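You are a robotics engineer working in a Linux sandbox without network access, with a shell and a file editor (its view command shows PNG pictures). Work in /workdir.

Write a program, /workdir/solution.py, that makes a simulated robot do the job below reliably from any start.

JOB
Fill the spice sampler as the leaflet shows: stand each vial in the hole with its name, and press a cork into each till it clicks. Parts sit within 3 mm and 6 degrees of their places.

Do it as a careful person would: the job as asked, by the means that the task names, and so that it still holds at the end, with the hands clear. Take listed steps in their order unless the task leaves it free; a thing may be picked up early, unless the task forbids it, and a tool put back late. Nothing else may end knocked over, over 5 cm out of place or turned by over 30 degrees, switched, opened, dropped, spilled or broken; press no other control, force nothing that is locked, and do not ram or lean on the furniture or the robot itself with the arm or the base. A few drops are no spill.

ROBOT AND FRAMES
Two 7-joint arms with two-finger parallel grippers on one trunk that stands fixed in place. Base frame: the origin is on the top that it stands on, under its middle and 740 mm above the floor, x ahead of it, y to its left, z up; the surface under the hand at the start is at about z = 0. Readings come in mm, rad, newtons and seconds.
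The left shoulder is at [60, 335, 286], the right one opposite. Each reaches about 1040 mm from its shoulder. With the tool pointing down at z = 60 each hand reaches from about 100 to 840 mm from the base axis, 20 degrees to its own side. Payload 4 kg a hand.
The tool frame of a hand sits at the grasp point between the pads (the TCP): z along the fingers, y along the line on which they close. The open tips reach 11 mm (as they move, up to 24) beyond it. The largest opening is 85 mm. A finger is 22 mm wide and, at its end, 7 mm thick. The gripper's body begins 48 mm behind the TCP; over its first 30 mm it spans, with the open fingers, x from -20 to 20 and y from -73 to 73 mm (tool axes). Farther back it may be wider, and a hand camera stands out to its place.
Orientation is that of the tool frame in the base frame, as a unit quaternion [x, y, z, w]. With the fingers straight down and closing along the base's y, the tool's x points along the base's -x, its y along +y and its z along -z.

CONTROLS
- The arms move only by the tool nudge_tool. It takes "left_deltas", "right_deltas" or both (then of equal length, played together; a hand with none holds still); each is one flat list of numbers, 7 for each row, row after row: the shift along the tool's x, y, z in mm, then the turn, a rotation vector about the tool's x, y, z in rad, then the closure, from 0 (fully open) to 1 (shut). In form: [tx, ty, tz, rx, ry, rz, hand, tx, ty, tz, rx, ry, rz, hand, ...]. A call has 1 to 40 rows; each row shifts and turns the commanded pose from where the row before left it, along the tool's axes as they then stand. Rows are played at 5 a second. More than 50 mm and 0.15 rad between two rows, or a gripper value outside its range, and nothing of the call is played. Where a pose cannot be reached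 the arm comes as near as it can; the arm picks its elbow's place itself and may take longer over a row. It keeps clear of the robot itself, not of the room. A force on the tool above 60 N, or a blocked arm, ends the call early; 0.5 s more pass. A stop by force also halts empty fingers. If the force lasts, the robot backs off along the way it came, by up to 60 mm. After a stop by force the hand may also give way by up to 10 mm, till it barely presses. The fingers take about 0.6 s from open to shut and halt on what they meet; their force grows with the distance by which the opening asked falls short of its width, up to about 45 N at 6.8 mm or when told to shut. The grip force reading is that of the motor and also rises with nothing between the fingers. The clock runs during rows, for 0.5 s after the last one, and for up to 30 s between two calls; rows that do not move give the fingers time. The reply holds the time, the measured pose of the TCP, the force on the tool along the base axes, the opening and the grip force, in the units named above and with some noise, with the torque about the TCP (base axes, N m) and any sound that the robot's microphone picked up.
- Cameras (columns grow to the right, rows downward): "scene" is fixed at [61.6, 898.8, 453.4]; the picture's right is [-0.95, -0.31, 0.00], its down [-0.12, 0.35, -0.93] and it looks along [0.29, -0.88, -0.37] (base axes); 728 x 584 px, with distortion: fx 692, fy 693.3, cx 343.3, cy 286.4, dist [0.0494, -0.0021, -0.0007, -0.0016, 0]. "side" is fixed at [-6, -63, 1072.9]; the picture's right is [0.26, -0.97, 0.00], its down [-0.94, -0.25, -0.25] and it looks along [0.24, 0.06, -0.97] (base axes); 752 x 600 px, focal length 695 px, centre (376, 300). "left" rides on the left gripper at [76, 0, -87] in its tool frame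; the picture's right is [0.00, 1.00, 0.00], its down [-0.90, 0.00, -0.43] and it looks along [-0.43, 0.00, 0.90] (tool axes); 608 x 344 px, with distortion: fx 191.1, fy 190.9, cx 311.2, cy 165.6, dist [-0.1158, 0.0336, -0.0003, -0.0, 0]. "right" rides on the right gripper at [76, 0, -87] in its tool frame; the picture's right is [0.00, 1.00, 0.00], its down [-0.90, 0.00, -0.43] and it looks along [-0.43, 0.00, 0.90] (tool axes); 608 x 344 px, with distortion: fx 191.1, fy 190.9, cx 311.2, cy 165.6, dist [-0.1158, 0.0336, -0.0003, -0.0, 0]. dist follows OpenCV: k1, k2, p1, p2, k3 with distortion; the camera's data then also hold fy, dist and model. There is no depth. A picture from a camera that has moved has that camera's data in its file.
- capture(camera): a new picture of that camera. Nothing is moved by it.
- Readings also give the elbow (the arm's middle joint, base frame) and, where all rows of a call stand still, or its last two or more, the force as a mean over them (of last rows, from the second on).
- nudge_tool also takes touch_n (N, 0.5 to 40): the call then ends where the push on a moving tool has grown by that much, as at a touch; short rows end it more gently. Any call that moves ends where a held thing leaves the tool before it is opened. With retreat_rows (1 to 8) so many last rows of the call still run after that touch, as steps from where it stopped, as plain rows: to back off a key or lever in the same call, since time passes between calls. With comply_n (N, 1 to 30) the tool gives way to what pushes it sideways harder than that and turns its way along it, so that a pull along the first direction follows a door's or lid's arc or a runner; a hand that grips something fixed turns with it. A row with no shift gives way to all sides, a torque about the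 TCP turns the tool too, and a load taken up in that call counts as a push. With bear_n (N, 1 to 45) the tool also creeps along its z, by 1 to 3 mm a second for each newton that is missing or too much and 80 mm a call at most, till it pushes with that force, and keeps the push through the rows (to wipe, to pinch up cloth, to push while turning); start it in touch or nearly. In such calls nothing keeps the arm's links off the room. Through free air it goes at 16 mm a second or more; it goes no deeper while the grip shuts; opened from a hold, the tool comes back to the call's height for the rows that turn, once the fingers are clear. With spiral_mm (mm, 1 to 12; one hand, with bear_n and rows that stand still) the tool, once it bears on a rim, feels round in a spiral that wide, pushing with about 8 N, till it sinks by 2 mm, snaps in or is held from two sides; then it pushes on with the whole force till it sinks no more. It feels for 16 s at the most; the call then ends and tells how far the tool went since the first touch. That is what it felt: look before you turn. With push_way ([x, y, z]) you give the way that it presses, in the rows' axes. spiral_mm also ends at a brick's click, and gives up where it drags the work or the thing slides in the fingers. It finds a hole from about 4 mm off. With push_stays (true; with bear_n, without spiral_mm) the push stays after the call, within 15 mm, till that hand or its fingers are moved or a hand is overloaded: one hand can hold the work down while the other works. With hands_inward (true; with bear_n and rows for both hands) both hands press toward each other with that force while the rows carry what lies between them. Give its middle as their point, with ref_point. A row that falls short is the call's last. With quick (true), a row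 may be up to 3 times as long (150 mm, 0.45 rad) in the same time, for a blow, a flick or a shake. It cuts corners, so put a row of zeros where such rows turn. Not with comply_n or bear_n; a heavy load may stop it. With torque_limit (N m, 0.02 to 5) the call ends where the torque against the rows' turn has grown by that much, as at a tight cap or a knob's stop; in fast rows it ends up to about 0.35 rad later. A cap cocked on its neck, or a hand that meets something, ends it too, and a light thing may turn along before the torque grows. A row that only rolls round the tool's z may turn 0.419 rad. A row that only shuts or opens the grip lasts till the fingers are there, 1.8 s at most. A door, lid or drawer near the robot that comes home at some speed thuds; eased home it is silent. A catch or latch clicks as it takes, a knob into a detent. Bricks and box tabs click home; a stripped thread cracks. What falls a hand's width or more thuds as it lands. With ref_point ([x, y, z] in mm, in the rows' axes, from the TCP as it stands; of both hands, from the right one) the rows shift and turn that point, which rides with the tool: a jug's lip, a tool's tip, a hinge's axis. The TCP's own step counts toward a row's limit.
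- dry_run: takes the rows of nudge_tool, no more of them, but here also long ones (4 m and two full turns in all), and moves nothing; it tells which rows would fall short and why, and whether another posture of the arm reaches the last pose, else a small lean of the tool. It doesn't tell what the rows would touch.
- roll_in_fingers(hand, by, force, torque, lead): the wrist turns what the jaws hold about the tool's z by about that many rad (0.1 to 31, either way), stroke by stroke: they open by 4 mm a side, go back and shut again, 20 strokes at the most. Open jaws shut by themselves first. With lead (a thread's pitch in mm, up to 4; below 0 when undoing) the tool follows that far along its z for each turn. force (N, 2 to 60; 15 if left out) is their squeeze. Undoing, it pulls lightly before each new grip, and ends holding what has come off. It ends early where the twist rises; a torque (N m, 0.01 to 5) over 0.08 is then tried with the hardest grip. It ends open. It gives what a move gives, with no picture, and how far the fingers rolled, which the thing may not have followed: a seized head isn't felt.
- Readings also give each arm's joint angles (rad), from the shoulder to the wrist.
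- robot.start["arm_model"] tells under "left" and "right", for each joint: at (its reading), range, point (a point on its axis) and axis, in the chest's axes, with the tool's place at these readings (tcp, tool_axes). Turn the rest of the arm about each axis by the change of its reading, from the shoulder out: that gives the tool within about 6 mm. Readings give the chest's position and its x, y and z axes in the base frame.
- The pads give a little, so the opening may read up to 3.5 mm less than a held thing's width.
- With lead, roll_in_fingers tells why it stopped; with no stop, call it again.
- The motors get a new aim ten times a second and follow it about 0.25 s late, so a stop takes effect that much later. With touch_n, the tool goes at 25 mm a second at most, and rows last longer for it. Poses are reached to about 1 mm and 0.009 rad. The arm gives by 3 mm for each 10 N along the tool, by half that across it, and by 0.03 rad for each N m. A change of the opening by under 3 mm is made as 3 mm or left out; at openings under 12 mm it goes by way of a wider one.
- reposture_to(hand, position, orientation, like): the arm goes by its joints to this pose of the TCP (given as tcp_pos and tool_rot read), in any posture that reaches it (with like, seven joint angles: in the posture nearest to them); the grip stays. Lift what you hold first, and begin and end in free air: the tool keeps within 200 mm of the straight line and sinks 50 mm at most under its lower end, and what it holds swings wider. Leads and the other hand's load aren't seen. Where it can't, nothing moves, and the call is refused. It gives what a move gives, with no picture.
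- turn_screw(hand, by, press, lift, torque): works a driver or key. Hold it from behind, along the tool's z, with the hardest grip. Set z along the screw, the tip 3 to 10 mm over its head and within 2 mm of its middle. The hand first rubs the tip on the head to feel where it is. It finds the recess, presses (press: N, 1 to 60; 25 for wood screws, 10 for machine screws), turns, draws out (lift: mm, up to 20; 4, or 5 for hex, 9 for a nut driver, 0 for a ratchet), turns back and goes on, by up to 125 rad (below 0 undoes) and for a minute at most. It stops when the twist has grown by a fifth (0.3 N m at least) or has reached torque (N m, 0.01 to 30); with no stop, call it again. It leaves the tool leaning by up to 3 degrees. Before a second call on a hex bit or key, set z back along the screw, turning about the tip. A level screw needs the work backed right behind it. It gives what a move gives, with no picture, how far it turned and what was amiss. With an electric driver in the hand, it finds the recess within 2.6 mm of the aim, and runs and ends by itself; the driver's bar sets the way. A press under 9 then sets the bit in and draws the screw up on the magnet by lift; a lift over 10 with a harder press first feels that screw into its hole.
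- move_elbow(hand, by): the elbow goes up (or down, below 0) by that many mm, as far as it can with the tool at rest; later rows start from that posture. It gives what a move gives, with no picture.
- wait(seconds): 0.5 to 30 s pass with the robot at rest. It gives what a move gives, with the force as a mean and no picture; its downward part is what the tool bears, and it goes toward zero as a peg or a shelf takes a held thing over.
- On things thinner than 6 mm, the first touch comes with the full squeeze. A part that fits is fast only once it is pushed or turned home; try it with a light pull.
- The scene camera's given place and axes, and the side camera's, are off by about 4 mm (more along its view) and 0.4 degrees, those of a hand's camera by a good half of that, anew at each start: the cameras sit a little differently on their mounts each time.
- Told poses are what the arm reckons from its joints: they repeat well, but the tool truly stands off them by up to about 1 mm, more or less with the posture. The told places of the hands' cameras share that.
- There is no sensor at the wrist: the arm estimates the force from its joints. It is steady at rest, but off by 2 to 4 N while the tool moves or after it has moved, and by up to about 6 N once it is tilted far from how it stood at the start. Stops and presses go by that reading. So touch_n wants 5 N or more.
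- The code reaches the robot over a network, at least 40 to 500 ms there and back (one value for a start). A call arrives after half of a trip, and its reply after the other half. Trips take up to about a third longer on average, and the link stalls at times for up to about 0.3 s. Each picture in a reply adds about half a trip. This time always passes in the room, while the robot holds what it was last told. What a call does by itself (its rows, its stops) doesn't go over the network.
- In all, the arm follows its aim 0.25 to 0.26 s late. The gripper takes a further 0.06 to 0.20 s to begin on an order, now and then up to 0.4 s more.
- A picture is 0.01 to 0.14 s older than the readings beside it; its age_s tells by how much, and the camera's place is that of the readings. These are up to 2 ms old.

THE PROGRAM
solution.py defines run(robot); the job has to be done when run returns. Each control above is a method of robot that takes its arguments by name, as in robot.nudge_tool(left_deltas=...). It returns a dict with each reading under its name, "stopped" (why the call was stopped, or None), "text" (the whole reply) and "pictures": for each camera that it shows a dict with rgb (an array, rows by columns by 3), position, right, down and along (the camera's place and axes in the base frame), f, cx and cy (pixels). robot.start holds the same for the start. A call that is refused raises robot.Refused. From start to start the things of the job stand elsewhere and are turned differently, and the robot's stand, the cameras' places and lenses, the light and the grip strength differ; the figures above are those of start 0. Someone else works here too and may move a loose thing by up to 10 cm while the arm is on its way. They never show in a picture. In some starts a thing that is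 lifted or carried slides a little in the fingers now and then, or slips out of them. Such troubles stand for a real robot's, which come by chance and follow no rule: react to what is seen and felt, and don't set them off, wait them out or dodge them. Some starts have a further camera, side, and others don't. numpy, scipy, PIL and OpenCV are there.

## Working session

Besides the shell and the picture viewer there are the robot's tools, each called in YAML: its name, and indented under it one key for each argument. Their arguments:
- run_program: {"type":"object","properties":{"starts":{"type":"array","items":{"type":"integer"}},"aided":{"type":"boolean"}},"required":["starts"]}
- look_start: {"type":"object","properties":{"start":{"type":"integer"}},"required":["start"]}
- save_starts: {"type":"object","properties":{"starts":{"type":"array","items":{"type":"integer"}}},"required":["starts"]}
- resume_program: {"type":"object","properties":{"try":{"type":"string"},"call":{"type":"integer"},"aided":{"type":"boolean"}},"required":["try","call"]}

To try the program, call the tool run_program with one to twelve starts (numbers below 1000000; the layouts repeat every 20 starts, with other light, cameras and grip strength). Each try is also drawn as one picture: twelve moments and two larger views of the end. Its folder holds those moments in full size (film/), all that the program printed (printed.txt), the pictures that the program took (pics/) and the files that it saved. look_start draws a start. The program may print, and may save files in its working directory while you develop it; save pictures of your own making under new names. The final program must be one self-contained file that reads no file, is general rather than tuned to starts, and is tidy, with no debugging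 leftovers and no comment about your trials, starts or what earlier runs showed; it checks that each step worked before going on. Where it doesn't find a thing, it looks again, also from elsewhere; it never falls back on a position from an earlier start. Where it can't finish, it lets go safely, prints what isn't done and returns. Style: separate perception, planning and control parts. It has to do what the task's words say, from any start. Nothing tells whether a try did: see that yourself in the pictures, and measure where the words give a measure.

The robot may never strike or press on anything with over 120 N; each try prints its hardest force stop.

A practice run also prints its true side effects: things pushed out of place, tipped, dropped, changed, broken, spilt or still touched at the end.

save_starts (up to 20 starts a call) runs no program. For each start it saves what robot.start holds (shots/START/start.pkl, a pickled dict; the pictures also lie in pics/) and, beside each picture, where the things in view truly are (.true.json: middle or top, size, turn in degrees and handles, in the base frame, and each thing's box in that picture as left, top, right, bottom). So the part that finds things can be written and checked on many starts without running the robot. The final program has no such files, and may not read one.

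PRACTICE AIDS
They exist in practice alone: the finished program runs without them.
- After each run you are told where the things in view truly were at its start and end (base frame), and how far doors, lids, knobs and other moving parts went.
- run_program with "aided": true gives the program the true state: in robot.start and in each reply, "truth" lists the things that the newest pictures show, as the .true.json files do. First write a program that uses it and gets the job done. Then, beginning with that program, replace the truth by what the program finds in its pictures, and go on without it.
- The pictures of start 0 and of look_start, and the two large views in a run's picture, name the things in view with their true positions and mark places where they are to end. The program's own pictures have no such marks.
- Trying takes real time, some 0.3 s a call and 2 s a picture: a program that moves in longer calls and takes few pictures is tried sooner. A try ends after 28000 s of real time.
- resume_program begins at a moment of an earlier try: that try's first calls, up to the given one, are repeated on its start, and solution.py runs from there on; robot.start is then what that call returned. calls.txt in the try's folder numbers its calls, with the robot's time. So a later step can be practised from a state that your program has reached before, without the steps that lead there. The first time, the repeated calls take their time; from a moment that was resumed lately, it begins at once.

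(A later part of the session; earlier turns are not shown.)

```bash
cd /workdir; cat src/40_plan.py
```

```text
# ======================================================================================
# Planning
# ======================================================================================

LEAST_GAP, EASY_GAP = 2.5, 14.0       # between the hand and anything else
LEAST_SLACK = 3.5                     # degrees between a joint and its limit
EASY_SWING, WIDEST_SWING = 130.0, 220.0    # of the elbow, aside from the top
TRAVEL_FLOOR = 124.0                  # nothing that travels hangs lower than this
FINGER_PLAY = 12.0                    # the fingers open this much wider than a part
GRIP_INSET = 11.0                     # from the finger tips to the point that they grip
GRIP_HEIGHTS = {True: (19.0,), False: (69.0, 44.0, 18.0)}    # on a cork, on a vial; the best first
WRIST_RANGE = (262.0, 705.0)          # from the shoulder
YAWS = np.radians(np.arange(0, 360, 15))
PITCHES = np.radians((0, 15, -15, 30, -30, 45, -45, 60))
LEVEL_AXES = [heading(yaw) for yaw in YAWS[::3]]
STEEPEST_RELEASE = np.radians(50)


def box_surface(low, high, step, margin=0.0):
    ticks = [between([a - margin], [b + margin], step).ravel() for a, b in zip(low, high)]
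    outer = np.ones([len(t) for t in ticks], bool)
    outer[1:-1, 1:-1, 1:-1] = False
    return np.stack(np.meshgrid(*ticks, indexing="ij"), axis=-1)[outer]


@lru_cache(maxsize=None)
def hand_points(opening):
    """Points all over the hand, in the tool frame; what lies far from the tips has a margin."""
    fingers = [box_surface(low, high, 8 if high[2] > 0 else 13) for low, high in finger_boxes(opening)]
    fittings = [box_surface(low, high, 16, margin=3) for low, high in HAND_FITTINGS]
    rings = [(HAND_RADIUS + 3, z) for z in range(-100, -300, -25)] + [(LINK_RADIUS, z) for z in (-300, -325)]
    body = [radius * heading(angle) + z * UP for angle in YAWS[::2] for radius, z in rings]
    return np.vstack(fingers + fittings + [body])


def dense(way, step, turn_step):
    """The poses along a way, in steps no longer than these; a pose given twice makes a pause."""
    poses = []
    for start, end in zip(way, way[1:]):
        length = max(np.linalg.norm((end - start)[:3]) / step, np.linalg.norm((end - start)[3:]) / turn_step)
        poses += list(np.linspace(start, end, max(1, int(np.ceil(length))) + 1)[1:])
    return poses


def stays_clear(gaps, least):
    """Whether no gap along a way is under the least; one that begins in a tight spot must lead out of it."""
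    widest = -np.inf
    for gap in gaps:
        if gap < min(least, widest - 2):
            return False
        widest = max(widest, gap)
    return True


class Obstacles:
    """What a hand has to keep clear of: upright posts, convex solids and balls."""

    def __init__(self, scene, without=None, balls=()):
        room = scene.room
        posts = [(*shoulder[:2], COLUMN_RADIUS + 6, shoulder[2] + 60) for shoulder in SHOULDERS.values()]
        posts.append((0.0, 0.0, MAST_FOOT_RADIUS + 2, MAST_FOOT_TOP))
        for part in scene.loose + scene.placed:
            if part is not without:
                for x, y, z in between(part.foot, part.point(part.length), 12 if part.lying else 100):
                    posts.append((x, y, part.radius, z + part.radius * part.lying))
        self.solids = [ConvexHull(corners).equations - [0, 0, 0, margin] for corners, margin in scene.bulky()]
        self.solids += [np.array([[0, 1, 0, -room.right_wall - 25]]), np.array([[-1, 0, 0, room.back_wall - 20]])]
        self.posts = np.array(posts)
        self.balls = np.array([(*centre, MAST_POLE_RADIUS + 8) for centre in between(*MAST_POLE, 25)] + list(balls))

    def distances(self, points, reach=EASY_GAP):
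        """How far each point is from the nearest obstacle, up to that reach."""
        low, high = points.min(axis=0) - reach, points.max(axis=0) + reach
        distance = np.full(len(points), reach)
        for x, y, radius, top in self.posts:
            if low[2] < top and low[0] - radius < x < high[0] + radius and low[1] - radius < y < high[1] + radius:
                beside = np.hypot(points[:, 0] - x, points[:, 1] - y) - radius
                distance = np.minimum(distance, np.maximum(beside, points[:, 2] - top))
        centres, radii = self.balls[:, :3], self.balls[:, 3:]
        for ball in self.balls[np.all((centres > low - radii) & (centres < high + radii), axis=1)]:
            distance = np.minimum(distance, np.linalg.norm(points - ball[:3], axis=1) - ball[3])
        for planes in self.solids:
            if np.all(planes[:, :3] @ (low + high) - np.abs(planes[:, :3]) @ (high - low) < -2 * planes[:, 3]):
                distance = np.minimum(distance, (planes[:, :3] @ points.T + planes[:, 3:]).max(axis=0))
        return distance

    def gap(self, pose, body):
        """The least distance of a body (points in the tool frame) at that pose of the hand."""
        points = pose[:3] + body @ tool_axes(pose).T
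        return -1.0 if points[:, 2].min() < -1 else self.distances(points).min()


class Kinematics:
    """One arm's joints, and how they follow the tool: each step by the least motion."""

    def __init__(self, model, chest):
        self.at, self.limits = np.array(model["at"]), np.array(model["range"])
        self.pivots, self.shafts = np.array(model["point"]) + chest, np.array(model["axis"])
        self.tcp, self.axes = np.array(model["tcp"]) + chest, np.array(model["tool_axes"]).T

    def chain(self, joints):
        """The TCP, the tool's axes, and each joint's pivot and shaft."""
        rotation, shift, pivots, shafts = np.eye(3), np.zeros(3), [], []
        for pivot, shaft, angle in zip(self.pivots, self.shafts, joints - self.at):
            pivots.append(rotation @ pivot + shift)
            shafts.append(rotation @ shaft)
            rotation = rotation @ turn(shaft, angle)
            shift = pivots[-1] - rotation @ pivot
        return rotation @ self.tcp + shift, rotation @ self.axes, np.array(pivots), np.array(shafts)

    def step(self, joints, pose):
        """The joints at a pose near by."""
        for _ in range(2):
            tcp, axes, pivots, shafts = self.chain(joints)
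            jacobian = np.vstack([np.cross(shafts, tcp - pivots).T / 1000, shafts.T])
            error = np.append((pose[:3] - tcp) / 1000, rotvec(tool_axes(pose) @ axes.T))
            joints = joints + jacobian.T @ np.linalg.solve(jacobian @ jacobian.T + 1e-5 * np.eye(6), error)
        return joints

    def slacks(self, joints):
        """How far each joint is from its nearer limit."""
        return np.minimum(joints - self.limits[:, 0], self.limits[:, 1] - joints)

    def swing(self, joints):
        """How far the elbow is aside from the upright plane through the shoulder and the wrist."""
        shoulder, elbow, wrist = self.chain(joints)[2][[1, 3, 5]]
        return abs((elbow - shoulder) @ unit(np.cross(UP, wrist - shoulder)))

    def links(self, joints):
        """Points where the upper arm and the forearm may be. The arm picks its elbow's place
        itself, and swings it aside as another joint nears its limit."""
        shoulder, elbow, wrist = self.chain(joints)[2][[1, 3, 5]]
        doubt = 25 + 200 * max(0.0, 0.5 - np.delete(self.slacks(joints), 3).min())
        aside = doubt * unit(np.cross(elbow - shoulder, wrist - elbow))
        return np.vstack([between(end, bend, 45) for bend in (elbow - aside, elbow + aside)
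                          for end in ((shoulder + bend) / 2, wrist)])

    def balls(self, joints):
        """This arm as an obstacle to the other one."""
        tcp, axes, pivots, _ = self.chain(joints)
        bends = [*pivots[[1, 3, 5]], tcp]
        line = np.vstack([between(start, end, 45) for start, end in zip(bends, bends[1:])])
        hand = [(*(tcp + axes @ (0, 0, -60)), 95.0), (*(tcp + axes @ (60, 0, -115)), 80.0)]
        return [(*point, LINK_RADIUS + 20) for point in line] + hand


def stance(hand, pose):
    """The wrist as seen from the shoulder, its bearing, and how far the last joint is wound (0 to 2 pi)."""
    wrist = pose[:3] - WRIST_BEHIND_TCP * tool_axes(pose)[:, 2] - SHOULDERS[hand]
    bearing = np.arctan2(wrist[1], wrist[0])
    return wrist, bearing, (SIDE[hand] * (pose[3] - bearing)) % (2 * np.pi)


def wind_up(hand, pose):
    """The pose with its yaw wound to where the last joint has it; None if that arm cannot take it."""
    wrist, bearing, wound = stance(hand, pose)
    if not WRIST_RANGE[0] < np.linalg.norm(wrist) < WRIST_RANGE[1] or abs(wound - np.pi) > 2.75 or abs(bearing) > 2:
        return None
    return np.array([*pose[:3], bearing + SIDE[hand] * wound, pose[4]])


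def look_pose(point, yaw, z, slant=0.14):
    """The pose from which the hand's camera sees that point at that slant (run by drop)."""
    ahead = CAMERA_IN_TOOL[0] - slant * (z - CAMERA_IN_TOOL[2] - point[2])
    return np.array([*(point + ahead * heading(yaw))[:2], z, yaw, 0.0])


def lean(axis, yaw):
    """How far an axis leans from upright toward that heading."""
    return np.arctan2(axis @ heading(yaw), axis[2])


def yaws_along(part):
    """The yaws at which the fingers close square to the part's axis."""
    return np.arctan2(part.axis[1], part.axis[0]) + np.array([0, np.pi]) if part.lying else YAWS


def grip_heights(part):
    """A cork is gripped by its head and a vial near its mouth; a lying one also farther down."""
    return GRIP_HEIGHTS[part.is_cork][:None if part.lying else 1]


def grip_pose(part, height, yaw, pitch):
    """Where the hand stands to grip a part so far from its foot."""
    pose = np.array([0.0, 0.0, 0.0, yaw, pitch])
    point = part.point(height)
    pose[:3] = point - (tip_reach(2 * part.radius) - GRIP_INSET) * tool_axes(pose)[:, 2]
    lowest = point[2] - GRIP_INSET * np.cos(pitch) - PAD_HALF_WIDTH * abs(np.sin(pitch))
    return at_height(pose, pose[2] + max(0.0, 2.5 - lowest))


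def regrip_pose(part, transfer):
    """The planned grip, fitted to where the part now lies."""
    yaw, pitch = transfer.grip[3:]
    if part.lying:
        yaw += wrap(2 * (yaws_along(part)[0] - yaw)) / 2
    return grip_pose(part, transfer.height, yaw, pitch)


def touch_pose(part, yaw, pitch):
    """Where the hand stands when its shut finger tips rest on the middle of a lying part."""
    pose = np.array([0.0, 0.0, 0.0, yaw, pitch])
    pose[:3] = part.middle - (part.radius + tip_reach(0)) * tool_axes(pose)[:, 2]
    return pose


def squared_up(held, height):
    """A part (in the tool frame) as the pads turn and centre it when they close on it at that height."""
    point, axis = held.point(height) * (1, 0, 1), unit(held.axis * (1, 0, 1))
    return replace(held, foot=point - height * axis, axis=axis)


def release_pose(held, target, yaw):
    """Where the hand stands when the held part (in the tool frame) is at the target."""
    pose = np.array([0.0, 0.0, 0.0, yaw, wrap(lean(target.axis, yaw) - np.arctan2(-held.axis[0], -held.axis[2]))])
    pose[:3] = target.foot - tool_axes(pose) @ held.foot
    return pose


def opening_for(part):
    return 2 * part.radius + FINGER_PLAY


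@dataclass
class Transfer:
    """One way to move a part: the hand, where it grips, and where it lets go at the target."""
    hand: str
    height: float
    grip: np.ndarray
    release: np.ndarray
    target: Part
    cost: float


class Planner:
    """Chooses grasps and ways in the scene as it is known at the moment."""

    def __init__(self, start, scene):
        self.scene = scene
        self.tried = []
        self.kinematics = {hand: Kinematics(start["arm_model"][hand], start["chest position"]) for hand in HANDS}

    @staticmethod
    def rated(hand, poses, body, obstacles):
        """The poses that this hand can take, the best first, each with its cost."""
        found = []
        for pose in poses:
            pose = wind_up(hand, pose)
            if pose is not None and wind_up(hand, at_height(pose, pose[2] + 110)) is not None:
                gap = obstacles.gap(pose, body)
                if gap >= LEAST_GAP:
                    wrist, _, wound = stance(hand, pose)
                    strain = 0.1 * (wound - np.pi) ** 2 + max(0.0, np.hypot(*wrist[:2]) - 450) / 150
                    found.append((12 / gap + 3 * abs(pose[4]) + strain, pose))
        return sorted(found, key=lambda entry: entry[0])

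    def releases(self, hand, held, target, obstacles):
        poses = [release_pose(held, target, yaw) for yaw in yaws_along(target)]
        poses = [pose for pose in poses if abs(pose[4]) < STEEPEST_RELEASE]
        return self.rated(hand, poses, hand_points(opening_for(held)), obstacles)

    def times_tried(self, hand, grip):
        """How often much the same grip has been tried before, in vain."""
        return sum(old.hand == hand and np.all(np.abs(grip - old.grip) < (15, 15, 15, 0.6, 0.1)) for old in self.tried)

    def grips(self, part, obstacles):
        """The ways to grip a part, in lists by hand, height and pitch."""
        for hand, pitch, (rank, height) in itertools.product(HANDS, PITCHES, enumerate(grip_heights(part))):
            poses = [grip_pose(part, height, yaw, pitch) for yaw in yaws_along(part)]
            yield hand, height, [(cost + 0.5 * rank + 1.5 * self.times_tried(hand, pose), pose)
                                 for cost, pose in self.rated(hand, poses, hand_points(opening_for(part)), obstacles)]

    def transfers(self, part, targets, without=None):
        """The ways to bring a part to one of the targets in a single grasp, the best first."""
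        obstacles = Obstacles(self.scene, without or part)
        found = []
        for (hand, height, grips), target in itertools.product(self.grips(part, obstacles), targets):
            releases = None
            for grip_cost, grip in grips[:8]:
                if releases is None or part.lying:
                    releases = self.releases(hand, part.seen_from(grip[:3], tool_axes(grip)), target, obstacles)
                for cost, pose in releases[:6]:
                    cost += grip_cost + 0.25 * abs(pose[3] - grip[3])
                    found.append(Transfer(hand, height, grip, pose, target, cost))
        return sorted(found, key=lambda transfer: transfer.cost)

    def free_spots(self, part):
        """A few places on the table with room round them, the nearest first."""
        grid = level_grid((190, 521), (-400, 521), 15.0, 30.0).reshape(-1, 3)
        room = Obstacles(self.scene, part).distances(grid, reach=95.0)
        reach = np.min([np.linalg.norm(grid[:, :2] - shoulder[:2], axis=1) for shoulder in SHOULDERS.values()], axis=0)
        cramped = np.maximum(0, 290 - reach) + np.maximum(0, self.scene.room.right_wall + 330 - grid[:, 1])
        cost = np.linalg.norm(grid - part.middle, axis=1) - 6 * room + 3 * cramped
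        spots = []
        for index in np.argsort(cost):
            if room[index] > 45 and all(np.linalg.norm(grid[index] - spot) > 80 for spot in spots):
                spots.append(grid[index])
        return spots[:6]

    def resting(self, part, axes):
        """The part as it could be put on the free spots, with its axis along one of these; not as it has lain."""
        stops = [part.placed_at(spot, axis).on_table() for spot in self.free_spots(part) for axis in axes]
        known = [part] + [transfer.target for transfer in self.tried if transfer.target.lying]
        return [stop for stop in stops if all(stop.gap_to(old) > 15 for old in known if old.name == part.name)]

    def by_way_of(self, part, stops, goals):
        """Transfers to those stops on the table from which the part can be brought on:
        from an upright stop to a goal, from a lying one onto its foot."""
        for stop in stops:
            transfers = self.transfers(part, [stop])
            onward = goals if stop.upright else [replace(stop, foot=stop.middle, axis=UP).on_table()]
            if transfers and self.transfers(stop, onward, without=part):
                yield part, transfers

    def choices(self, parts, goals):
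        """Parts, each with a list of transfers, from the most direct way on: to a goal,
        onto the foot at a free spot, and onto the side at one."""
        middle = np.mean([goal.foot for goal in goals], axis=0)
        parts = sorted(parts, key=lambda part: (not part.upright, np.linalg.norm(part.foot - middle)))
        for part, goal in itertools.product(parts, goals):
            if part.upright:
                yield part, self.transfers(part, [goal])
        for part in parts:
            yield from self.by_way_of(part, self.resting(part, [UP]), goals)
        for part in parts:
            if not part.upright:
                yield from self.by_way_of(part, self.resting(part, LEVEL_AXES), goals)

    def clearings(self, parts):
        """These parts and their neighbours, each with the transfers that take it to a free spot as it is."""
        for part in parts:
            apart = {other: np.linalg.norm(other.middle - part.middle) for other in self.scene.loose}
            for other in sorted(apart, key=apart.get):
                if apart[other] < 110:
                    axes = LEVEL_AXES if other.lying else [other.axis]
                    yield other, self.transfers(other, self.resting(other, axes))

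    def way_out(self, part, way, obstacles):
        """The cost of drawing a part that way, to where it is well gripped; infinite if it is barred."""
        costs = [np.inf]
        for shift in (15, 30, 50, 75):
            moved = replace(part, foot=part.foot + shift * way)
            if obstacles.distances(moved.surface()).min() < 2:
                break
            costs += [shift / 12 + cost for _, _, grips in self.grips(moved, obstacles) for cost, _ in grips]
        return min(costs)

    def drags(self, part):
        """Ways to roll or slide a lying part into the open with the shut finger tips, the best first:
        the hand, its pose as it touches the part's top, and its stroke."""
        obstacles, body = Obstacles(self.scene, part), hand_points(0)
        yaws = yaws_along(part)[0] + YAWS[::2]
        poses = [touch_pose(part, yaw, pitch) for yaw in yaws for pitch in PITCHES[:5]]
        found = []
        for way in map(heading, yaws):
            way_cost = self.way_out(part, way, obstacles)
            # A rolling part falls behind the tips, so they begin as far back on it as there is room.
            for hand, back in itertools.product(HANDS, (5.0, 0.0)) if way_cost < np.inf else []:
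                starts = [pose - np.append(back * way, (0, 0)) for pose in poses]
                for cost, pose in self.rated(hand, starts, body, obstacles):
                    stroke = 2 * (back + 5 + 4 * abs(heading(pose[3]) @ way)) * way
                    if obstacles.gap(pose + np.append(stroke, (0, 0)), body) >= LEAST_GAP:
                        found.append((way_cost + cost - np.linalg.norm(stroke) / 10, hand, pose, stroke))
        return [entry[1:] for entry in sorted(found, key=lambda entry: entry[0])[:30]]

    @staticmethod
    def varied(transfers):
        """The best transfers, without those that are much like a better one."""
        chosen = []
        for transfer in transfers:
            traits = np.append(transfer.grip[3:] * (1, 3), (transfer.release[3], transfer.height))
            if len(chosen) < 20 and all(np.abs(traits - other).max() > 0.4 for other in chosen):
                chosen.append(traits)
                yield transfer

    def obstacles_for(self, hand, other_joints, without=None):
        """The scene and the other arm."""
        return Obstacles(self.scene, without, self.kinematics[HANDS[hand == "left"]].balls(other_joints))

    def both_ways(self, transfer, part, joints, start, other_joints):
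        """The way to the part and the way on with it; None if either is barred."""
        hand, grip = transfer.hand, transfer.grip
        obstacles = self.obstacles_for(hand, other_joints, part)
        body = hand_points(opening_for(part))
        loaded = np.vstack([body, part.seen_from(grip[:3], tool_axes(grip)).surface()])
        there = self.route(hand, joints, start, grip, body, obstacles)
        onward = there and self.route(hand, there[1], grip, transfer.release, loaded, obstacles)
        if onward and min(obstacles.gap(grip, body), obstacles.gap(onward[0][1], loaded)) >= LEAST_GAP:
            return there[0], onward[0]
        return None

    def posture(self, hand, pose):
        """The joints that put an upright hand at that pose with the elbow on top."""
        _, bearing, wound = stance(hand, pose)
        joints = np.array([-SIDE[hand] * bearing, 0.1, 0.0, 1.6, 0.0, 1.44, np.pi - wound])
        for _ in range(4):
            joints = self.kinematics[hand].step(joints, pose)
        return joints

    def is_cramped(self, hand, joints):
        """Whether the elbow has swung far aside, or the shoulder is wound up."""
        return self.kinematics[hand].swing(joints) > EASY_SWING or max(abs(joints[0]), abs(joints[2])) > 2.0

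    def route(self, hand, joints, start, goal, body, obstacles):
        """A way from start to goal: straight up, across at a safe height, and straight down.

        Returns its corners and the joints at its end, or None."""
        hang = max(-(body @ tool_axes(pose)[2]).min() for pose in np.linspace(start, goal, 7))
        stops = [np.array([x, y, 0.0, *(start + goal)[3:] / 2]) for x in (220, 330) for y in range(-300, 451, 150)]
        stops.sort(key=lambda stop: np.linalg.norm((stop - start)[:2]) + np.linalg.norm((stop - goal)[:2]))
        for via, extra in [([], 0), ([], 70)] + [([stop], 0) for stop in stops[:5]]:
            across = [at_height(pose, max(pose[2], TRAVEL_FLOOR + hang + extra)) for pose in [start] + via + [goal]]
            poses = [at_height(start, max(start[2], TRAVEL_FLOOR + hang)), across[0]] + dense(across, 30, 0.2)
            if stays_clear((obstacles.gap(pose, body) for pose in poses), LEAST_GAP):
                end = self.follow(hand, joints, [start] + across + [goal], obstacles)
                if end is not None:
                    return [start] + across + [goal], end
        return None

    def follow(self, hand, joints, way, obstacles, leeway=0.0):
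        """The joints at the end of a way; None if they come to a limit, the elbow swings far or the links
        come near something. A way that is already begun is given so many mm of leeway."""
        kinematics = self.kinematics[hand]
        states = list(itertools.accumulate(dense(way, 40, 0.2), kinematics.step, initial=joints))
        slacks = (np.degrees(kinematics.slacks(state).min()) for state in states)
        swings = (WIDEST_SWING - kinematics.swing(state) for state in states)
        gaps = (obstacles.distances(kinematics.links(state), LINK_RADIUS + 5).min() for state in states)
        limits = ((slacks, LEAST_SLACK - leeway), (swings, -4 * leeway), (gaps, LINK_RADIUS - leeway))
        return states[-1] if all(stays_clear(*limit) for limit in limits) else None
```

```bash
cd /workdir; cat src/50_control.py; sed -n 1,220p src/60_job.py
```

```text
# ======================================================================================
# Control
# ======================================================================================

MOST_ROWS, STRETCH_ROWS = 40, 9
TOUCH_N = 8.0


class Arm:
    """One arm: it plays ways as rows, and keeps what it was last told and what it last read."""

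    def __init__(self, robot, hand):
        self.robot, self.hand = robot, hand
        self.closure = 0.0
        self.held = None                  # the part in the fingers, in the tool frame
        self.correction = np.zeros(6)     # of its camera
        self.clicks = 0
        self.pose = np.zeros(5)
        self._read(robot.start)
        self._take_as_told()
        camera = View(robot.start["pictures"][hand])
        self.mount = (camera.told_position - self.position) @ self.axes, camera.told_axes @ self.axes

    def _read(self, reply):
        self.position = np.array(reply[self.hand + "_tcp_pos"], float)
        self.axes = Rotation.from_quat(reply[self.hand + "_tool_rot"]).as_matrix()
        self.width = reply[self.hand + "_width"]
        self.joints = np.array(reply[self.hand + "_joint angles"], float)
        self.stopped = reply["stopped"]
        heard = " ".join(line for line in reply["text"].splitlines() if "heard" in line)
        self.clicks += "snap" in heard or "click" in heard

    def _take_as_told(self):
        """Go on from where the hand is, since it is not where the rows led."""
        self.told = self.position, self.axes
        yaw = np.arctan2(-self.axes[0, 1], self.axes[1, 1])
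        pitch = np.arctan2(self.axes[2, 0], -self.axes[2, 2])
        self.pose = np.array([*self.position, self.pose[3] + wrap(yaw - self.pose[3]), pitch])

    def _rows(self, poses):
        position, axes = self.told
        rows = []
        for pose in poses:
            rows += [*(axes.T @ (pose[:3] - position)), *rotvec(axes.T @ tool_axes(pose)), self.closure]
            position, axes = pose[:3], tool_axes(pose)
        return {self.hand + "_deltas": [float(value) for value in rows]}

    def _play(self, poses, **options):
        """Play one call; tell whether the hand got to its last pose."""
        self._read(self.robot.nudge_tool(**self._rows(poses), **options))
        self.pose, self.told = poses[-1], (poses[-1][:3], tool_axes(poses[-1]))
        miss = max(np.linalg.norm(self.position - self.told[0]), 150 * np.linalg.norm(self.axes - self.told[1]))
        if self.stopped or miss > 3:
            self._take_as_told()
        if self.held and self.width < 2 * self.held.radius - 10:
            self.held = None
            raise Trouble("the part slipped out of the fingers")
        return not self.stopped and miss < 20

    def can_go(self, way):
        """Ask the robot whether all of a way is in reach."""
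        return "fall short" not in self.robot.dry_run(**self._rows(dense(way, 200, 0.7)[:MOST_ROWS]))["text"]

    def go(self, way, is_clear=lambda rest: True):
        """Move through free air, with a pause at each corner so that none is cut. It goes
        in stretches, and asks after each whether the rest is clear from the posture it is in."""
        corners = [pose for before, pose in zip([self.pose] + way, way) if np.abs(pose - before).max() > 0.01]
        poses = dense([self.pose] + [pose for pose in corners for _ in range(2)], 30 if self.held else 42, 0.13)
        while poses:
            stretch, poses = poses[:STRETCH_ROWS], poses[STRETCH_ROWS:]
            if not self._play(stretch):
                raise Trouble(f"the {self.hand} hand did not get through")
            if not is_clear([self.pose] + poses):
                raise Trouble(f"the {self.hand} elbow is in the way")

    def feel_to(self, pose, step):
        """Move slowly to a pose, in rows of that many mm; tell whether a touch ended it."""
        poses = dense([self.pose, pose], step, 0.03)
        return not all(self._play(poses[first:first + MOST_ROWS], touch_n=TOUCH_N)
                       for first in range(0, len(poses), MOST_ROWS))

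    def press(self, force, stroke=(0, 0, 0), **options):
        """Bear straight down with that force, and make a level stroke meanwhile if one is given."""
        end = self.pose + np.append(stroke, (0, 0))
        poses = dense([self.pose] * 3 + [end] * 3, 2, 0.1)
        self._play(poses, bear_n=force, push_way=(-self.told[1][2]).tolist(), **options)
        self._take_as_told()

    def shift(self, dz):
        """Aim that much higher; under load the hand itself follows only in part."""
        self._play(dense([self.pose] + [at_height(self.pose, self.pose[2] + dz)] * 3, 15, 0.1))

    def open_to(self, opening):
        self.held = None
        self.closure = 1 - opening / WIDEST_OPENING
        if abs(self.width - opening) > 3:
            self._play([self.pose])

    def shut(self):
        self.closure = 1.0
        self._play([self.pose])

    def reset_posture(self, pose, joints):
        """Go by the joints to a pose, in the posture nearest to the given one."""
        self._read(self.robot.reposture_to(
            hand=self.hand, position=pose[:3].tolist(), like=joints.tolist(),
            orientation=Rotation.from_matrix(tool_axes(pose)).as_quat().tolist()))
        self.pose = pose
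        self._take_as_told()

    def look(self):
        """Take a picture, and take the tool's pose from it, so that the two agree."""
        view = View(self.robot.capture(camera=self.hand)["pictures"][self.hand], self.correction, self.width)
        self.axes = view.told_axes.T @ self.mount[1]
        self.position = view.told_position - self.axes @ self.mount[0]
        return view

    @property
    def load(self):
        """The held part, in the base frame."""
        return self.held.moved(self.position, self.axes)


# ======================================================================================
# The job
# ======================================================================================

SURVEY_HEIGHT, CLOSE_HEIGHT, PARK_HEIGHT = 220.0, 150.0, 340.0
SURVEY_ROWS = (310.0, 220.0, 390.0)
PRESS_FORCES, DRAG_FORCE = (30.0, 45.0), 7.0
MOST_TRIES, MOST_REPEATS = 32, 5       # without a step forward; of one and the same trouble


class Job:
    def __init__(self, robot):
        self.robot = robot
        self.arms = {hand: Arm(robot, hand) for hand in HANDS}
        self.scene = Scene()
        self.planner = Planner(robot.start, self.scene)
        self.clicked = set()

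    # ---- Getting about ---------------------------------------------------------------

    def other(self, arm):
        return self.arms[HANDS[arm.hand == "left"]]

    def way_to(self, arm, goal):
        """The corners of a free way to that pose, the last one straight under the one before; or None."""
        goal = wind_up(arm.hand, goal)
        body = hand_points(round(arm.width))
        if arm.held:
            body = np.vstack([body, arm.held.surface()])
        obstacles = self.planner.obstacles_for(arm.hand, self.other(arm).joints)
        found = goal is not None and self.planner.route(arm.hand, arm.joints, arm.pose, goal, body, obstacles)
        return found[0][1:] if found and arm.can_go(found[0]) else None

    def go(self, arm, way, beyond=()):
        """Go along a way, as long as the arm's links are clear for it and for the poses beyond it."""
        obstacles = self.planner.obstacles_for(arm.hand, self.other(arm).joints)
        arm.go(way, lambda rest: self.planner.follow(
            arm.hand, arm.joints, [*rest, *beyond], obstacles, leeway=12.0) is not None)

    def travel(self, arm, goal):
        """Go to a pose in free air; tell whether there was a way."""
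        self.ease(arm)
        way = self.way_to(arm, goal)
        if way:
            self.go(arm, way)
        return bool(way)

    def rise(self, arm):
        """Go straight up till the hand, and what it holds, is above all parts."""
        body = arm.held.surface() if arm.held else hand_points(round(arm.width))
        lowest = arm.position[2] + (body @ arm.axes[2]).min()
        if lowest < TRAVEL_FLOOR - 2:
            arm.go([at_height(arm.pose, arm.pose[2] + TRAVEL_FLOOR - lowest)])

    def park(self, arm):
        """Put an arm where it is out of the other one's way."""
        y = 480.0 if arm.hand == "left" else max(self.scene.room.right_wall + 115, -480.0)
        pose = np.array([420.0, y, PARK_HEIGHT, SIDE[arm.hand] * np.pi / 2, 0.0])
        if np.linalg.norm((arm.pose - pose)[:3]) > 20 and not self.travel(arm, pose):
            self.reset_posture(arm)
            self.travel(arm, pose)

    def reset_posture(self, arm):
        """Lift a hand as high as it goes and bring it into the open, with the elbow on top."""
        lifts = [at_height(arm.pose, max(arm.pose[2], z)) for z in np.linspace(PARK_HEIGHT, SURVEY_HEIGHT, 3)]
        arm.go([next((lift for lift in lifts if arm.can_go([arm.pose, lift])), lifts[-1])])
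        side = SIDE[arm.hand]
        pose = wind_up(arm.hand, np.array([360.0, 240.0 * side, PARK_HEIGHT, side * np.pi / 2, 0.0]))
        arm.reset_posture(pose, self.planner.posture(arm.hand, pose))

    def ease(self, arm):
        if self.planner.is_cramped(arm.hand, arm.joints):
            self.reset_posture(arm)

    # ---- Looking ---------------------------------------------------------------------

    def views_from(self, arm, poses):
        self.park(self.other(arm))
        return [arm.look() for pose in poses if self.travel(arm, pose)]

    def survey_row(self, hand, x):
        """Poses along the table from which that hand's camera sees its half of it."""
        last = self.scene.room.right_wall + 125
        row = between([40], [last], 150) if hand == "right" else between([-40], [560], 150)
        return [np.array([x, y, SURVEY_HEIGHT, SIDE[hand] * np.pi / 2, 0.0]) for y in row.ravel()]

    def sweep(self, x):
        """Pictures of the whole table, by hand."""
        views = {}
        for hand in reversed(HANDS):
            arm, row = self.arms[hand], self.survey_row(hand, x)
            backward = abs(arm.pose[1] - row[-1][1]) < abs(arm.pose[1] - row[0][1])
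            views[hand] = self.views_from(arm, row[::-1] if backward else row)
        return views

    def get_bearings(self):
        """Find the rack, the room and the parts, and learn how the two cameras sit."""
        scene, views = self.scene, {hand: [] for hand in HANDS}
        for arm in self.arms.values():
            self.reset_posture(arm)
        for x in SURVEY_ROWS:
            for hand, more in self.sweep(x).items():
                views[hand] += more
            scene.rack = find_rack(views["left"] + views["right"])
            if scene.rack:
                break
        else:
            raise Trouble("the rack was not found")
        scene.room = find_room(views["left"] + views["right"], scene.rack)
        racks = []
        for hand, arm in self.arms.items():
            spots = zip(scene.rack.to_base([(-15, -90), (-15, 90), (-15, 0)]), (0.3, 1.0, 1.35))
            poses = [look_pose(spot, SIDE[hand] * np.pi * turns, CLOSE_HEIGHT) for spot, turns in spots]
            if hand == "right":
                poses.append(self.survey_row(hand, SURVEY_ROWS[-1])[-1])
            views[hand] += self.views_from(arm, poses)
            rack, arm.correction, share = calibrate(views[hand], scene.rack, arm.correction)
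            if share < 0.2:
                raise Trouble(f"the {hand} camera does not show the rack clearly")
            views[hand] = [view.corrected(arm.correction) for view in views[hand]]
            racks.append((rack.x, rack.y, rack.yaw))
        views = views["left"] + views["right"]
        scene.rack = Rack(*np.mean(racks, axis=0))
        scene.rack.names = read_labels(views, scene.rack)
        scene.room = find_room(views, scene.rack)
        self.look_round(views)

    def look_round(self, views=()):
        """Look over the table, row by row, till all parts are accounted for."""
        views = list(views)
        for x in SURVEY_ROWS:
            if x != SURVEY_ROWS[0] or not views:
                views += itertools.chain(*self.sweep(x).values())
            self.take_stock(views)
            if not any(map(self.scene.lacks, PART_NAMES)):
                return
        for name in PART_NAMES:
            for hole in self.scene.empty_holes(name):
                if self.scene.lacks(name) and self.is_in_rack(name, hole):
                    self.scene.placed.append(self.scene.goal(name, hole))

    def take_stock(self, views):
        """Bring the parts up to date, with a closer look at those that are unclear, moved or missing."""
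        scene = self.scene
        before, scene.loose = scene.loose, find_parts(views, scene)
        for part in list(scene.loose):
            moved = (before or scene.placed) and all(part.gap_to(other) > 6 for other in before)
            if moved or not part.upright or part.score < SURE_MATCH:
                self.inspect(part)
        for part in before:
            if scene.lacks(part.name) and not any(overlap(part, other) for other in scene.loose):
                scene.loose.append(part)
                self.inspect(part)

    def close_views(self, part):
        """Up to three views of a part's place, from near by and from different sides."""
        views = []
        for arm in sorted(self.arms.values(), key=lambda arm: np.linalg.norm(SHOULDERS[arm.hand] - part.middle)):
            for yaw in SIDE[arm.hand] * np.array([1.0, 2.4, 3.8, 5.2, 1.7, 3.1, 4.5]):
                poses = [look_pose(part.middle, yaw, z, slant=0.45) for z in (CLOSE_HEIGHT, SURVEY_HEIGHT)]
                if len(views) < 3 and any(wind_up(arm.hand, pose) is not None for pose in poses):
                    self.park(self.other(arm))
                    if any(self.travel(arm, pose) for pose in poses):
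                        views.append(arm.look())
        return views

    def inspect(self, part):
        """See how a loose part lies; forget it if it is not there."""
        views = self.close_views(part)
        seen = refit_part(views, part, self.scene, any_way=True) if views else part
        self.scene.loose.remove(part)
        if seen and is_credible(seen) and not any(overlap(seen, other) for other in self.scene.loose):
            self.scene.loose.append(seen)

    def is_in_rack(self, name, hole):
        goal = self.scene.goal(name, hole)
        seen = refit_part(self.close_views(goal), goal, self.scene)
        return seen is not None and self.scene.is_at(seen, hole)

    def check_place(self, arm, part):
        """Look at a part from where the hand is and put its place right; tell by how much it was off."""
        seen = refit_part([arm.look()], part, self.scene)
        if seen is None:
            raise Trouble(f"the {part.name} is not where it was")
        miss = seen.gap_to(part)
        part.foot, part.axis = seen.foot, seen.axis
        return miss

    # ---- Handling a part -------------------------------------------------------------

    def first_possible(self, transfers, part):
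        """The first of these transfers that the arms can carry out from where they are, and the way to it."""
        for hand in dict.fromkeys(transfer.hand for transfer in transfers):
            arm = self.arms[hand]
            self.park(self.other(arm))
            self.ease(arm)
            arm.open_to(opening_for(part))
            for transfer in self.planner.varied([transfer for transfer in transfers if transfer.hand == hand]):
                ways = self.planner.both_ways(transfer, part, arm.joints, arm.pose, self.other(arm).joints)
                if ways and arm.can_go(ways[0] + ways[1]):
                    return transfer, ways[0][1:]
        return None

    def pick(self, arm, part, transfer, way):
        """Take the part. Returns False, having not touched it, where it lies otherwise than planned."""
        self.go(arm, way[:-1], beyond=way[-1:])
        if self.check_place(arm, part) > (9 if part.lying else 6):
            return False
        grip = regrip_pose(part, transfer)
        arm.go([at_height(grip, arm.pose[2])])
        if arm.feel_to(grip, 5) and arm.position[2] > grip[2] + 3:
            raise Trouble(f"the fingers met something on their way to the {part.name}")
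        if part.upright and self.check_place(arm, part) > 5:
            self.rise(arm)
            return False
        held = squared_up(part.seen_from(arm.position, arm.axes), transfer.height)
        arm.shut()
        if abs(arm.width - 2 * part.radius) > 3.5:
```

```bash
cd /workdir; sed -n 220,440p src/60_job.py; grep -l "leant on" runs/015*/log.txt
```

```text
        if abs(arm.width - 2 * part.radius) > 3.5:
            raise Trouble(f"the fingers did not get hold of the {part.name}")
        arm.held = held
        self.scene.loose.remove(part)
        self.rise(arm)
        return True

    def carry(self, arm, targets, yaw):
        """Bring the held part above one of the targets. Returns it and the pose that puts the part there."""
        obstacles = Obstacles(self.scene)
        for from_new_posture in (False, True):
            if from_new_posture:
                self.reset_posture(arm)
            for target in targets:
                poses = self.planner.releases(arm.hand, arm.held, target, obstacles)
                for _, pose in sorted(poses, key=lambda entry: entry[0] + 5 * abs(entry[1][3] - yaw))[:8]:
                    way = self.way_to(arm, pose)
                    if way:
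                        self.go(arm, way[:-1], beyond=way[-1:])
                        return target, pose
        raise Trouble(f"there is no way to carry the {arm.held.name} there")

    def let_go(self, arm):
        arm.open_to(opening_for(arm.held))
        self.rise(arm)

    def lower_onto_table(self, arm, target, pose):
        if not arm.feel_to(at_height(pose, pose[2] + 14), 5):
            arm.feel_to(at_height(pose, pose[2] - 6), 2)
        self.let_go(arm)
        self.scene.loose.append(target)

    def lower_into_rack(self, arm, hole):
        """Put the held vial into its hole, or the held cork into the vial there."""
        goal = self.scene.goal(arm.held.name, hole)
        floor, depth = goal.foot[2], PLUG_LENGTH if goal.is_cork else RACK_TOP - HOLE_FLOOR
        clicks = arm.clicks
        for _ in range(3):
            if arm.feel_to(at_height(arm.pose, arm.pose[2] + floor + depth + 12 - arm.load.foot[2]), 5):
                arm.go([at_height(arm.pose, arm.pose[2] + 12)])
            view = arm.look()
            hidden = covered(view, self.scene.loose + self.scene.placed + [arm.load])
            aim = refit_rack(view, self.scene.rack, hidden).hole(hole, floor)
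            home = arm.pose + np.append(aim - arm.load.foot, (0, 0))
            over, under = at_height(home, home[2] + depth + 5), at_height(home, home[2] - 8)
            if not (arm.feel_to(over, 4) or arm.feel_to(under, 2)):
                self.scene.forget(self.scene.rack.names[hole], hole)
                raise Trouble(f"the {goal.name} finds nothing to stand on")
            if arm.load.foot[2] > floor + depth / 2:
                arm.press(12, spiral_mm=4)
            if arm.load.foot[2] < floor + depth / 2:
                self.scene.placed.append(goal)
                if goal.is_cork and arm.clicks > clicks:
                    self.clicked.add(hole)
                return self.let_go(arm)
            arm.shift(30)
        raise Trouble(f"the {goal.name} does not go in")

    def transfer_first(self, choices, holes):
        """Carry out the first of these choices that the arms can; tell whether there was one."""
        for part, transfers in choices:
            found = self.first_possible(transfers, part)
            if found:
                transfer, way = found
                arm = self.arms[transfer.hand]
                self.planner.tried.append(transfer)
                if self.pick(arm, part, transfer, way):
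                    target, pose = self.carry(arm, [transfer.target], transfer.release[3])
                    if target in holes:
                        self.lower_into_rack(arm, holes[target])
                    else:
                        self.lower_onto_table(arm, target, pose)
                        self.inspect(target)
                return True
        return False

    def drag_clear(self, part):
        """Draw a lying part away from what hems it in; tell whether there was a way to."""
        for hand, pose, stroke in self.planner.drags(part) if part.lying else []:
            arm = self.arms[hand]
            self.park(self.other(arm))
            arm.open_to(0.0)
            if self.travel(arm, at_height(pose, TRAVEL_FLOOR + tip_reach(0))):
                if arm.feel_to(at_height(pose, pose[2] + 12), 5):
                    raise Trouble(f"the fingers met something on their way to the {part.name}")
                if not arm.feel_to(at_height(pose, pose[2] - 6), 2):
                    raise Trouble(f"the {part.name} is not where it was")
                arm.press(DRAG_FORCE, stroke)
                arm.feel_to(at_height(arm.pose, arm.pose[2] + 8), 1)
                self.rise(arm)
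                part.foot = part.foot + stroke / 2
                self.inspect(part)
                return True
        return False

    def move_one(self, name):
        """Move a part of that name to a hole that lacks it, or else a step nearer to that."""
        holes = {self.scene.goal(name, hole): hole for hole in self.scene.empty_holes(name)}
        parts = [part for part in self.scene.loose if part.name == name]
        if not (self.transfer_first(self.planner.choices(parts, list(holes)), holes)
                or any(map(self.drag_clear, parts))
                or self.transfer_first(self.planner.clearings(parts), holes)):
            for arm in self.arms.values():
                self.reset_posture(arm)
            raise Trouble(f"there is no way to take the {name}" if parts else f"the {name} is not to be seen")

    def press_cork(self, hole):
        """Press the cork that sits in that vial with the shut finger tips, till it clicks."""
        top = self.scene.goal("cork", hole).point(CORK_LENGTH + tip_reach(0))
        for arm in sorted(self.arms.values(), key=lambda arm: np.linalg.norm(arm.position - top)):
            poses = [np.array([*(top + 16 * UP), yaw, 0.0]) for yaw in np.append(arm.pose[3], YAWS)]
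            rated = self.planner.rated(arm.hand, poses, hand_points(0), Obstacles(self.scene))
            if rated:
                self.park(self.other(arm))
            for _, pose in sorted(rated, key=lambda entry: abs(entry[1][3] - arm.pose[3]))[:6]:
                if self.travel(arm, pose):
                    return self.bear_on_cork(arm, hole, top)
        raise Trouble("there is no way to press the cork")

    def bear_on_cork(self, arm, hole, top):
        arm.shut()
        clicks = arm.clicks
        if not arm.feel_to(at_height(arm.pose, top[2] - 6), 2):
            self.scene.forget("cork", hole)
            raise Trouble("the cork does not sit in the vial")
        for force in PRESS_FORCES:
            if arm.clicks == clicks:
                arm.press(force)
        if arm.clicks == clicks:
            arm.shift(-3)
        arm.shift(45)
        if arm.clicks == clicks:
            raise Trouble("the cork did not click")
        self.clicked.add(hole)

    def free_hands(self):
        """Set down what a hand still holds, and lift both hands."""
        for arm in self.arms.values():
            if arm.held:
                self.rise(arm)
                stops = self.planner.resting(arm.load, [UP] if arm.load.axis[2] > 0.3 else LEVEL_AXES)
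                if arm.load.upright and Obstacles(self.scene).distances(arm.load.on_table().surface()).min() > 5:
                    stops.append(arm.load.on_table())
                self.lower_onto_table(arm, *self.carry(arm, stops, arm.pose[3]))
            elif 10 < arm.width < 2 * CORK_RADIUS + 4:
                arm.open_to(arm.width + FINGER_PLAY)
            self.rise(arm)

    # ---- The steps -------------------------------------------------------------------

    def next_step(self):
        """What is to be done next, by the leaflet; None when all is done."""
        if not self.scene.is_known:
            return self.get_bearings
        for name in itertools.chain(*LEAFLET_STEPS):
            if self.scene.empty_holes(name):
                return lambda: self.move_one(name)
        unpressed = set(range(HOLES)) - set(self.scene.empty_holes("cork")) - self.clicked
        if unpressed:
            return lambda: self.press_cork(min(unpressed))
        if self.scene.empty_holes("cork"):
            return lambda: self.move_one("cork")
        return None

    def look_again(self):
        self.free_hands()
        if self.scene.is_known:
            self.look_round()

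    def do(self):
        """Take the steps in their order; after any trouble, look at everything anew."""
        tries, troubles, progress = 0, Counter(), 0
        step = self.next_step()
        while step:
            if tries == MOST_TRIES or MOST_REPEATS in troubles.values():
                raise Trouble("a step failed again and again")
            try:
                step()
                step = self.next_step()
            except (Trouble, self.robot.Refused) as trouble:
                print(f"Looking again: {trouble}.")
                troubles[str(trouble)] += 1
                step = self.look_again
            tries += 1
            if len(self.scene.placed) + len(self.clicked) > progress:
                tries, troubles, progress = 0, Counter(), len(self.scene.placed) + len(self.clicked)

    def left_undone(self):
        """What is not done, in words."""
        vials = [name for name in NAME_TINTS if not self.scene.is_known or self.scene.empty_holes(name)]
        return f"vials not in their holes: {', '.join(vials) or 'none'}; corks not clicked: {HOLES - len(self.clicked)}"

    def stand_clear(self):
        """Let go of what a hand holds, on whatever is under it if there is no better place, and park both arms."""
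        try:
            self.free_hands()
        except (Trouble, self.robot.Refused):
            for arm in self.arms.values():
                if arm.held:
                    arm.feel_to(at_height(arm.pose, arm.pose[2] - arm.load.bottom - 6), 3)
                    self.let_go(arm)
        for arm in self.arms.values():
            self.park(arm)


def run(robot):
    job = Job(robot)
    try:
        job.do()
        print("The sampler is filled and corked.")
    except (Trouble, robot.Refused) as trouble:
        print(f"Not finished, since {trouble}. Left to do: {job.left_undone()}.")
    try:
        job.stand_clear()
    except (Trouble, robot.Refused) as trouble:
        print(f"The arms are not parked, since {trouble}.")
runs/015_start20/log.txt
```

```bash
cd /workdir; grep -n "leant on" runs/015_start20/log.txt | cut -c1-60; n=$(grep -n "leant on" runs/015_start20/log.txt | head -1 | cut -d: -f1); sed -n "$((n-26)),$((n+8))p" runs/015_start20/log.txt | cut -c1-150; cat runs/015_start20/printed.txt | head -30; cat dev_log.py
```

```text
951:  t=1766 n256 r go<go [ 418.6 -432.8  345.8] e[108, -484
953:  t=1770 n256 r reset_posture<reset_posture [ 360.4 -239
  t=1709 n252 r go<go [ 403.9 -360.4  309.6] e[102, -319, 704] w0.0 F[-1.5, 0.5, -2.5]  
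  t=1710 n252 r go<go [ 418.8 -432.6  342.2] e[130, -316, 701] w0.0 F[-0.8, 2.5, -1.8]  
PICK cork [ 194.2 -170.5   25. ] [-0.0, -0.0, -1.0] left grip [ 0. 60.] release [ 45. -30.] to [181.2 -78.8  16. ] q [-0.14, 0.19, 0.32, 1.54, -0.06, 
  t=1714 n252 l go<go [306.1 136.3 238.8] e[184, 317, 688] w44.0 F[2.0, -0.4, 0.4]  
  t=1717 n252 l go<go [ 204.7 -170.8  149.7] e[349, 75, 455] w44.0 F[2.0, 0.6, 0.1]  
REFIT n252 cork 1 from [ 194.2 -170.5   12.5] [-0.0, -0.0, -1.0] to (array([ 195.5, -170.5,   12.5]), [-0.0, -0.0, -1.0], 0.56)
  t=1718 n253 l go<pick [ 205.5 -170.6  149.7] e[349, 75, 454] w44.0 F[1.5, -0.5, -0.5]  
  t=1724 n253 l feel_to<pick [ 204.3 -170.9   25.2] e[362, 50, 373] w44.0 F[3.0, 0.4, 0.4]  
  t=1725 n253 l shut<pick [ 204.4 -170.9   25.4] e[362, 50, 373] w31.6 F[3.0, 0.5, 0.5]  
  t=1727 n253 l go<rise [ 205.2 -170.8  149.8] e[347, 73, 456] w31.6 F[1.4, 0.1, 0.0] load [ 196.4 -170.8  149.6] 
  t=1730 n253 l go<go [ 191.3 -124.2  160. ] e[172, 141, 645] w31.6 F[1.9, 0.7, -0.8] load [ 185.7 -126.5  153.7] 
  t=1732 n253 l go<go [179.  -79.6 161.5] e[21, 65, 610] w31.6 F[0.5, -0.5, -1.5] load [179.1 -79.5 152.7] 
  t=1738 n253 l feel_to<lower_onto_table [179.3 -78.7  37.6] e[17, 5, 550] w31.6 F[-2.0, -0.6, -1.9] load [179.4 -78.6  28.8] 
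  t=1740 n253 l feel_to<lower_onto_table [179.4 -78.2  26.1] e[17, -1, 543] w31.6 F[-0.1, -0.5, -1.1] load [179.5 -78.1  17.3] stopped in row 10 (left
  t=1742 n253 l open_to<let_go [179.5 -78.2  26. ] e[17, -1, 543] w43.5 F[0.5, -0.6, -1.8]  
  t=1743 n253 l go<rise [179.4 -77.7 148.8] e[24, 61, 607] w43.5 F[1.2, 0.2, -2.2]  
  t=1746 n253 l go<go [315.7 235.  255.6] e[67, 329, 707] w43.5 F[-0.2, 0.7, -0.7]  
  t=1748 n253 l go<go [421.  479.6 338.5] e[179, 286, 687] w43.5 F[1.6, 0.3, -0.5]  
  t=1751 n253 r go<go [ 236.7 -145.7  198. ] e[74, -322, 706] w0.0 F[-1.4, 0.9, -0.1]  
  t=1752 n253 r go<go [176.2 -50.7 150. ] e[108, -245, 695] w0.0 F[-1.3, 0.7, -0.8]  
  t=1755 n254 r go<go [201.2 -54.1 149.8] e[100, -235, 694] w0.0 F[-0.6, 0.3, -0.2]  
  t=1756 n254 r go<go [206.6 -54.1 150.3] e[99, -232, 693] w0.0 F[-1.6, 1.0, -1.7]  
  t=1759 n255 r go<go [207.9 -78.6 150.2] e[79, -239, 696] w0.0 F[-0.8, 1.5, -0.7]  
  t=1760 n255 r go<go [208.1 -84.7 150.2] e[76, -242, 697] w0.0 F[0.5, -0.4, -1.6]  
REFIT n255 cork 3 from [190. -70.  16.] [0.71, 0.71, 0.0] to (array([190.8, -71.2,  16. ]), [0.68, 0.73, 0.0], 0.53)
  t=1763 n256 r go<go [ 313.5 -258.   247.3] e[54, -354, 706] w0.0 F[0.1, 1.6, -1.4]  
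  t=1766 n256 r go<go [ 418.6 -432.8  345.8] e[108, -484, 675] w0.0 F[-1.6, 2.0, -1.5]  the right upper arm leant on something, up to 35 N|hardest pre
Looking again: the right elbow is in the way.
  t=1770 n256 r reset_posture<reset_posture [ 360.4 -239.9  339.9] e[66, -333, 707] w0.0 F[-2.3, 0.2, 0.0]  the right upper arm leant on something, up
  t=1773 n256 r go<go [ 309.  -422.8  219.3] e[66, -335, 707] w0.0 F[-0.9, 2.1, -0.9]  hardest press of base, trunk or arm so far: 34 N
  t=1774 n257 r go<go [ 309.6 -306.4  219.7] e[53, -339, 706] w0.0 F[-0.5, 0.8, -1.3]  hardest press of base, trunk or arm so far: 34 N
  t=1776 n258 r go<go [ 309.9 -189.7  220.5] e[85, -321, 706] w0.0 F[-1.2, 0.3, 0.1]  hardest press of base, trunk or arm so far: 34 N
  t=1777 n259 r go<go [310.  -75.1 221.1] e[131, -273, 697] w0.0 F[-1.7, -0.6, -0.5]  hardest press of base, trunk or arm so far: 34 N
  t=1779 n260 r go<go [310.3  41.  221.7] e[164, -200, 672] w0.0 F[0.5, 0.6, -0.5]  hardest press of base, trunk or arm so far: 34 N
  t=1782 n261 r go<go [ 393.  -313.7  308.9] e[92, -328, 705] w0.0 F[-1.3, 0.5, -0.5]  hardest press of base, trunk or arm so far: 34 N
Looking again: DROP fennel.
Looking again: DROP cacao.
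Looking again: the part slipped out of the fingers.
Looking again: the part slipped out of the fingers.
Looking again: the part slipped out of the fingers.
Looking again: DROP cork.
Looking again: the cork is not where it was.
Looking again: DROP cork.
Looking again: DROP cork.
Looking again: the right elbow is in the way.
The sampler is filled and corked.


# ---- dev logging ----
import json, sys, time
np.set_printoptions(precision=1, suppress=True, linewidth=200)
_look, _play0 = Arm.look, Arm._play
_N = [0]
_print = print
def print(*a):
    with open("log.txt", "a") as o: _print(*a, file=o)
    if str(a[0]).startswith(("Looking", "Not ", "The ")): _print(*a)
def _logged_look(self):
    r = self.robot.capture(camera=self.hand)
    v = View(r["pictures"][self.hand], self.correction, self.width)
    v.truth = r.get("truth")
    self.axes = v.told_axes.T @ self.mount[1]
    self.position = v.told_position - self.axes @ self.mount[0]
    f = sys._getframe(1); tag = f.f_code.co_name
    part = f.f_locals.get("part")
    P = lambda p: p and [p.name, np.asarray(p.foot).tolist(), np.asarray(p.axis).tolist()]
    with open("looks.jsonl", "a") as o:
        o.write(json.dumps(dict(n=_N[0], hand=self.hand, width=self.width, corr=list(self.correction), tag=tag, truth=v.truth,
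                                pos=self.position.tolist(), axes=self.axes.tolist(), held=P(self.held), part=P(part),
                                loose=[P(p) for p in _JOB[0].scene.loose], placed=[P(p) for p in _JOB[0].scene.placed],
                                rack=_JOB[0].scene.rack and [_JOB[0].scene.rack.x, _JOB[0].scene.rack.y, _JOB[0].scene.rack.yaw])) + "\n")
    _N[0] += 1
    _LAST[0] = v
    return v
Arm.look = _logged_look
_LAST = [None]
_read0 = Arm._read
def _logged_read(self, reply):
    _read0(self, reply)
    f = sys._getframe(1); names = []
    while f and len(names) < 4:
        if f.f_code.co_name not in ("_play", "<genexpr>"): names.append(f.f_code.co_name)
        f = f.f_back
    extra = [l for l in reply["text"].split("\n") if l and not l.startswith(("left joints", "right joints", "left_", "right_", "chest", "time_s"))]
    print(f"  t={reply['time_s']:.0f} n{_N[0]} {self.hand[0]} {names[0]}<{names[1]} {self.position} e{np.round(reply[self.hand+'_elbow']).astype(int).tolist()} w{self.width} F{reply[self.hand+'_contact_force']}",
          ("load %s" % self.load.foot) if self.held else "", "|".join(e[:90] for e in extra))
Arm._read = _logged_read
_JOB = [None]
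_init0 = Job.__init__
def _init(self, robot):
    _JOB[0] = self; _init0(self, robot)
Job.__init__ = _init
_pick0 = Job.pick
def _pick(self, arm, part, transfer, way):
    print("PICK", part.name, part.foot, np.round(part.axis, 2).tolist(), arm.hand, "grip", np.degrees(transfer.grip[3:]), "release", np.degrees(transfer.release[3:]), "to", transfer.target.foot, "q", np.round(arm.joints, 2).tolist())
    return _pick0(self, arm, part, transfer, way)
Job.pick = _pick
_gb0 = Job.get_bearings
def _gb(self):
    _gb0(self)
    print("RACK", self.scene.rack, "\nROOM", self.scene.room, "\nCORR", [a.correction for a in self.arms.values()])
    print("PARTS", [(p.name, p.foot.round(1).tolist(), round(p.score, 2)) for p in self.scene.loose])
Job.get_bearings = _gb

_rp0 = refit_part
def refit_part(views, part, scene, any_way=False):
    p = _rp0(views, part, scene, any_way)
    print("REFIT", f"n{_N[0]-1}", part.name, len(views), "from", part.middle, np.round(part.axis, 2).tolist(), "to", p and (p.middle, np.round(p.axis, 2).tolist(), round(float(p.score), 2)))
    return p
_fp0 = find_parts
_D = lambda ps: [(p.name, p.middle.round().astype(int).tolist(), round(float(p.axis[2]), 2), round(float(p.score), 2)) for p in ps]
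def find_parts(views, scene):
    ps = _fp0(views, scene); print("FOUND", _D(ps)); return ps
_ts0 = Job.take_stock
def _ts(self, views):
    _ts0(self, views); print("LOOSE", _D(self.scene.loose)); print("PLACED", len(self.scene.placed))
Job.take_stock = _ts

_dc0 = Job.drag_clear
def _dc(self, part):
    print("DRAG?", part.name, part.middle, np.round(part.axis, 2).tolist()); r = _dc0(self, part); print("DRAGGED", r); return r
Job.drag_clear = _dc
```

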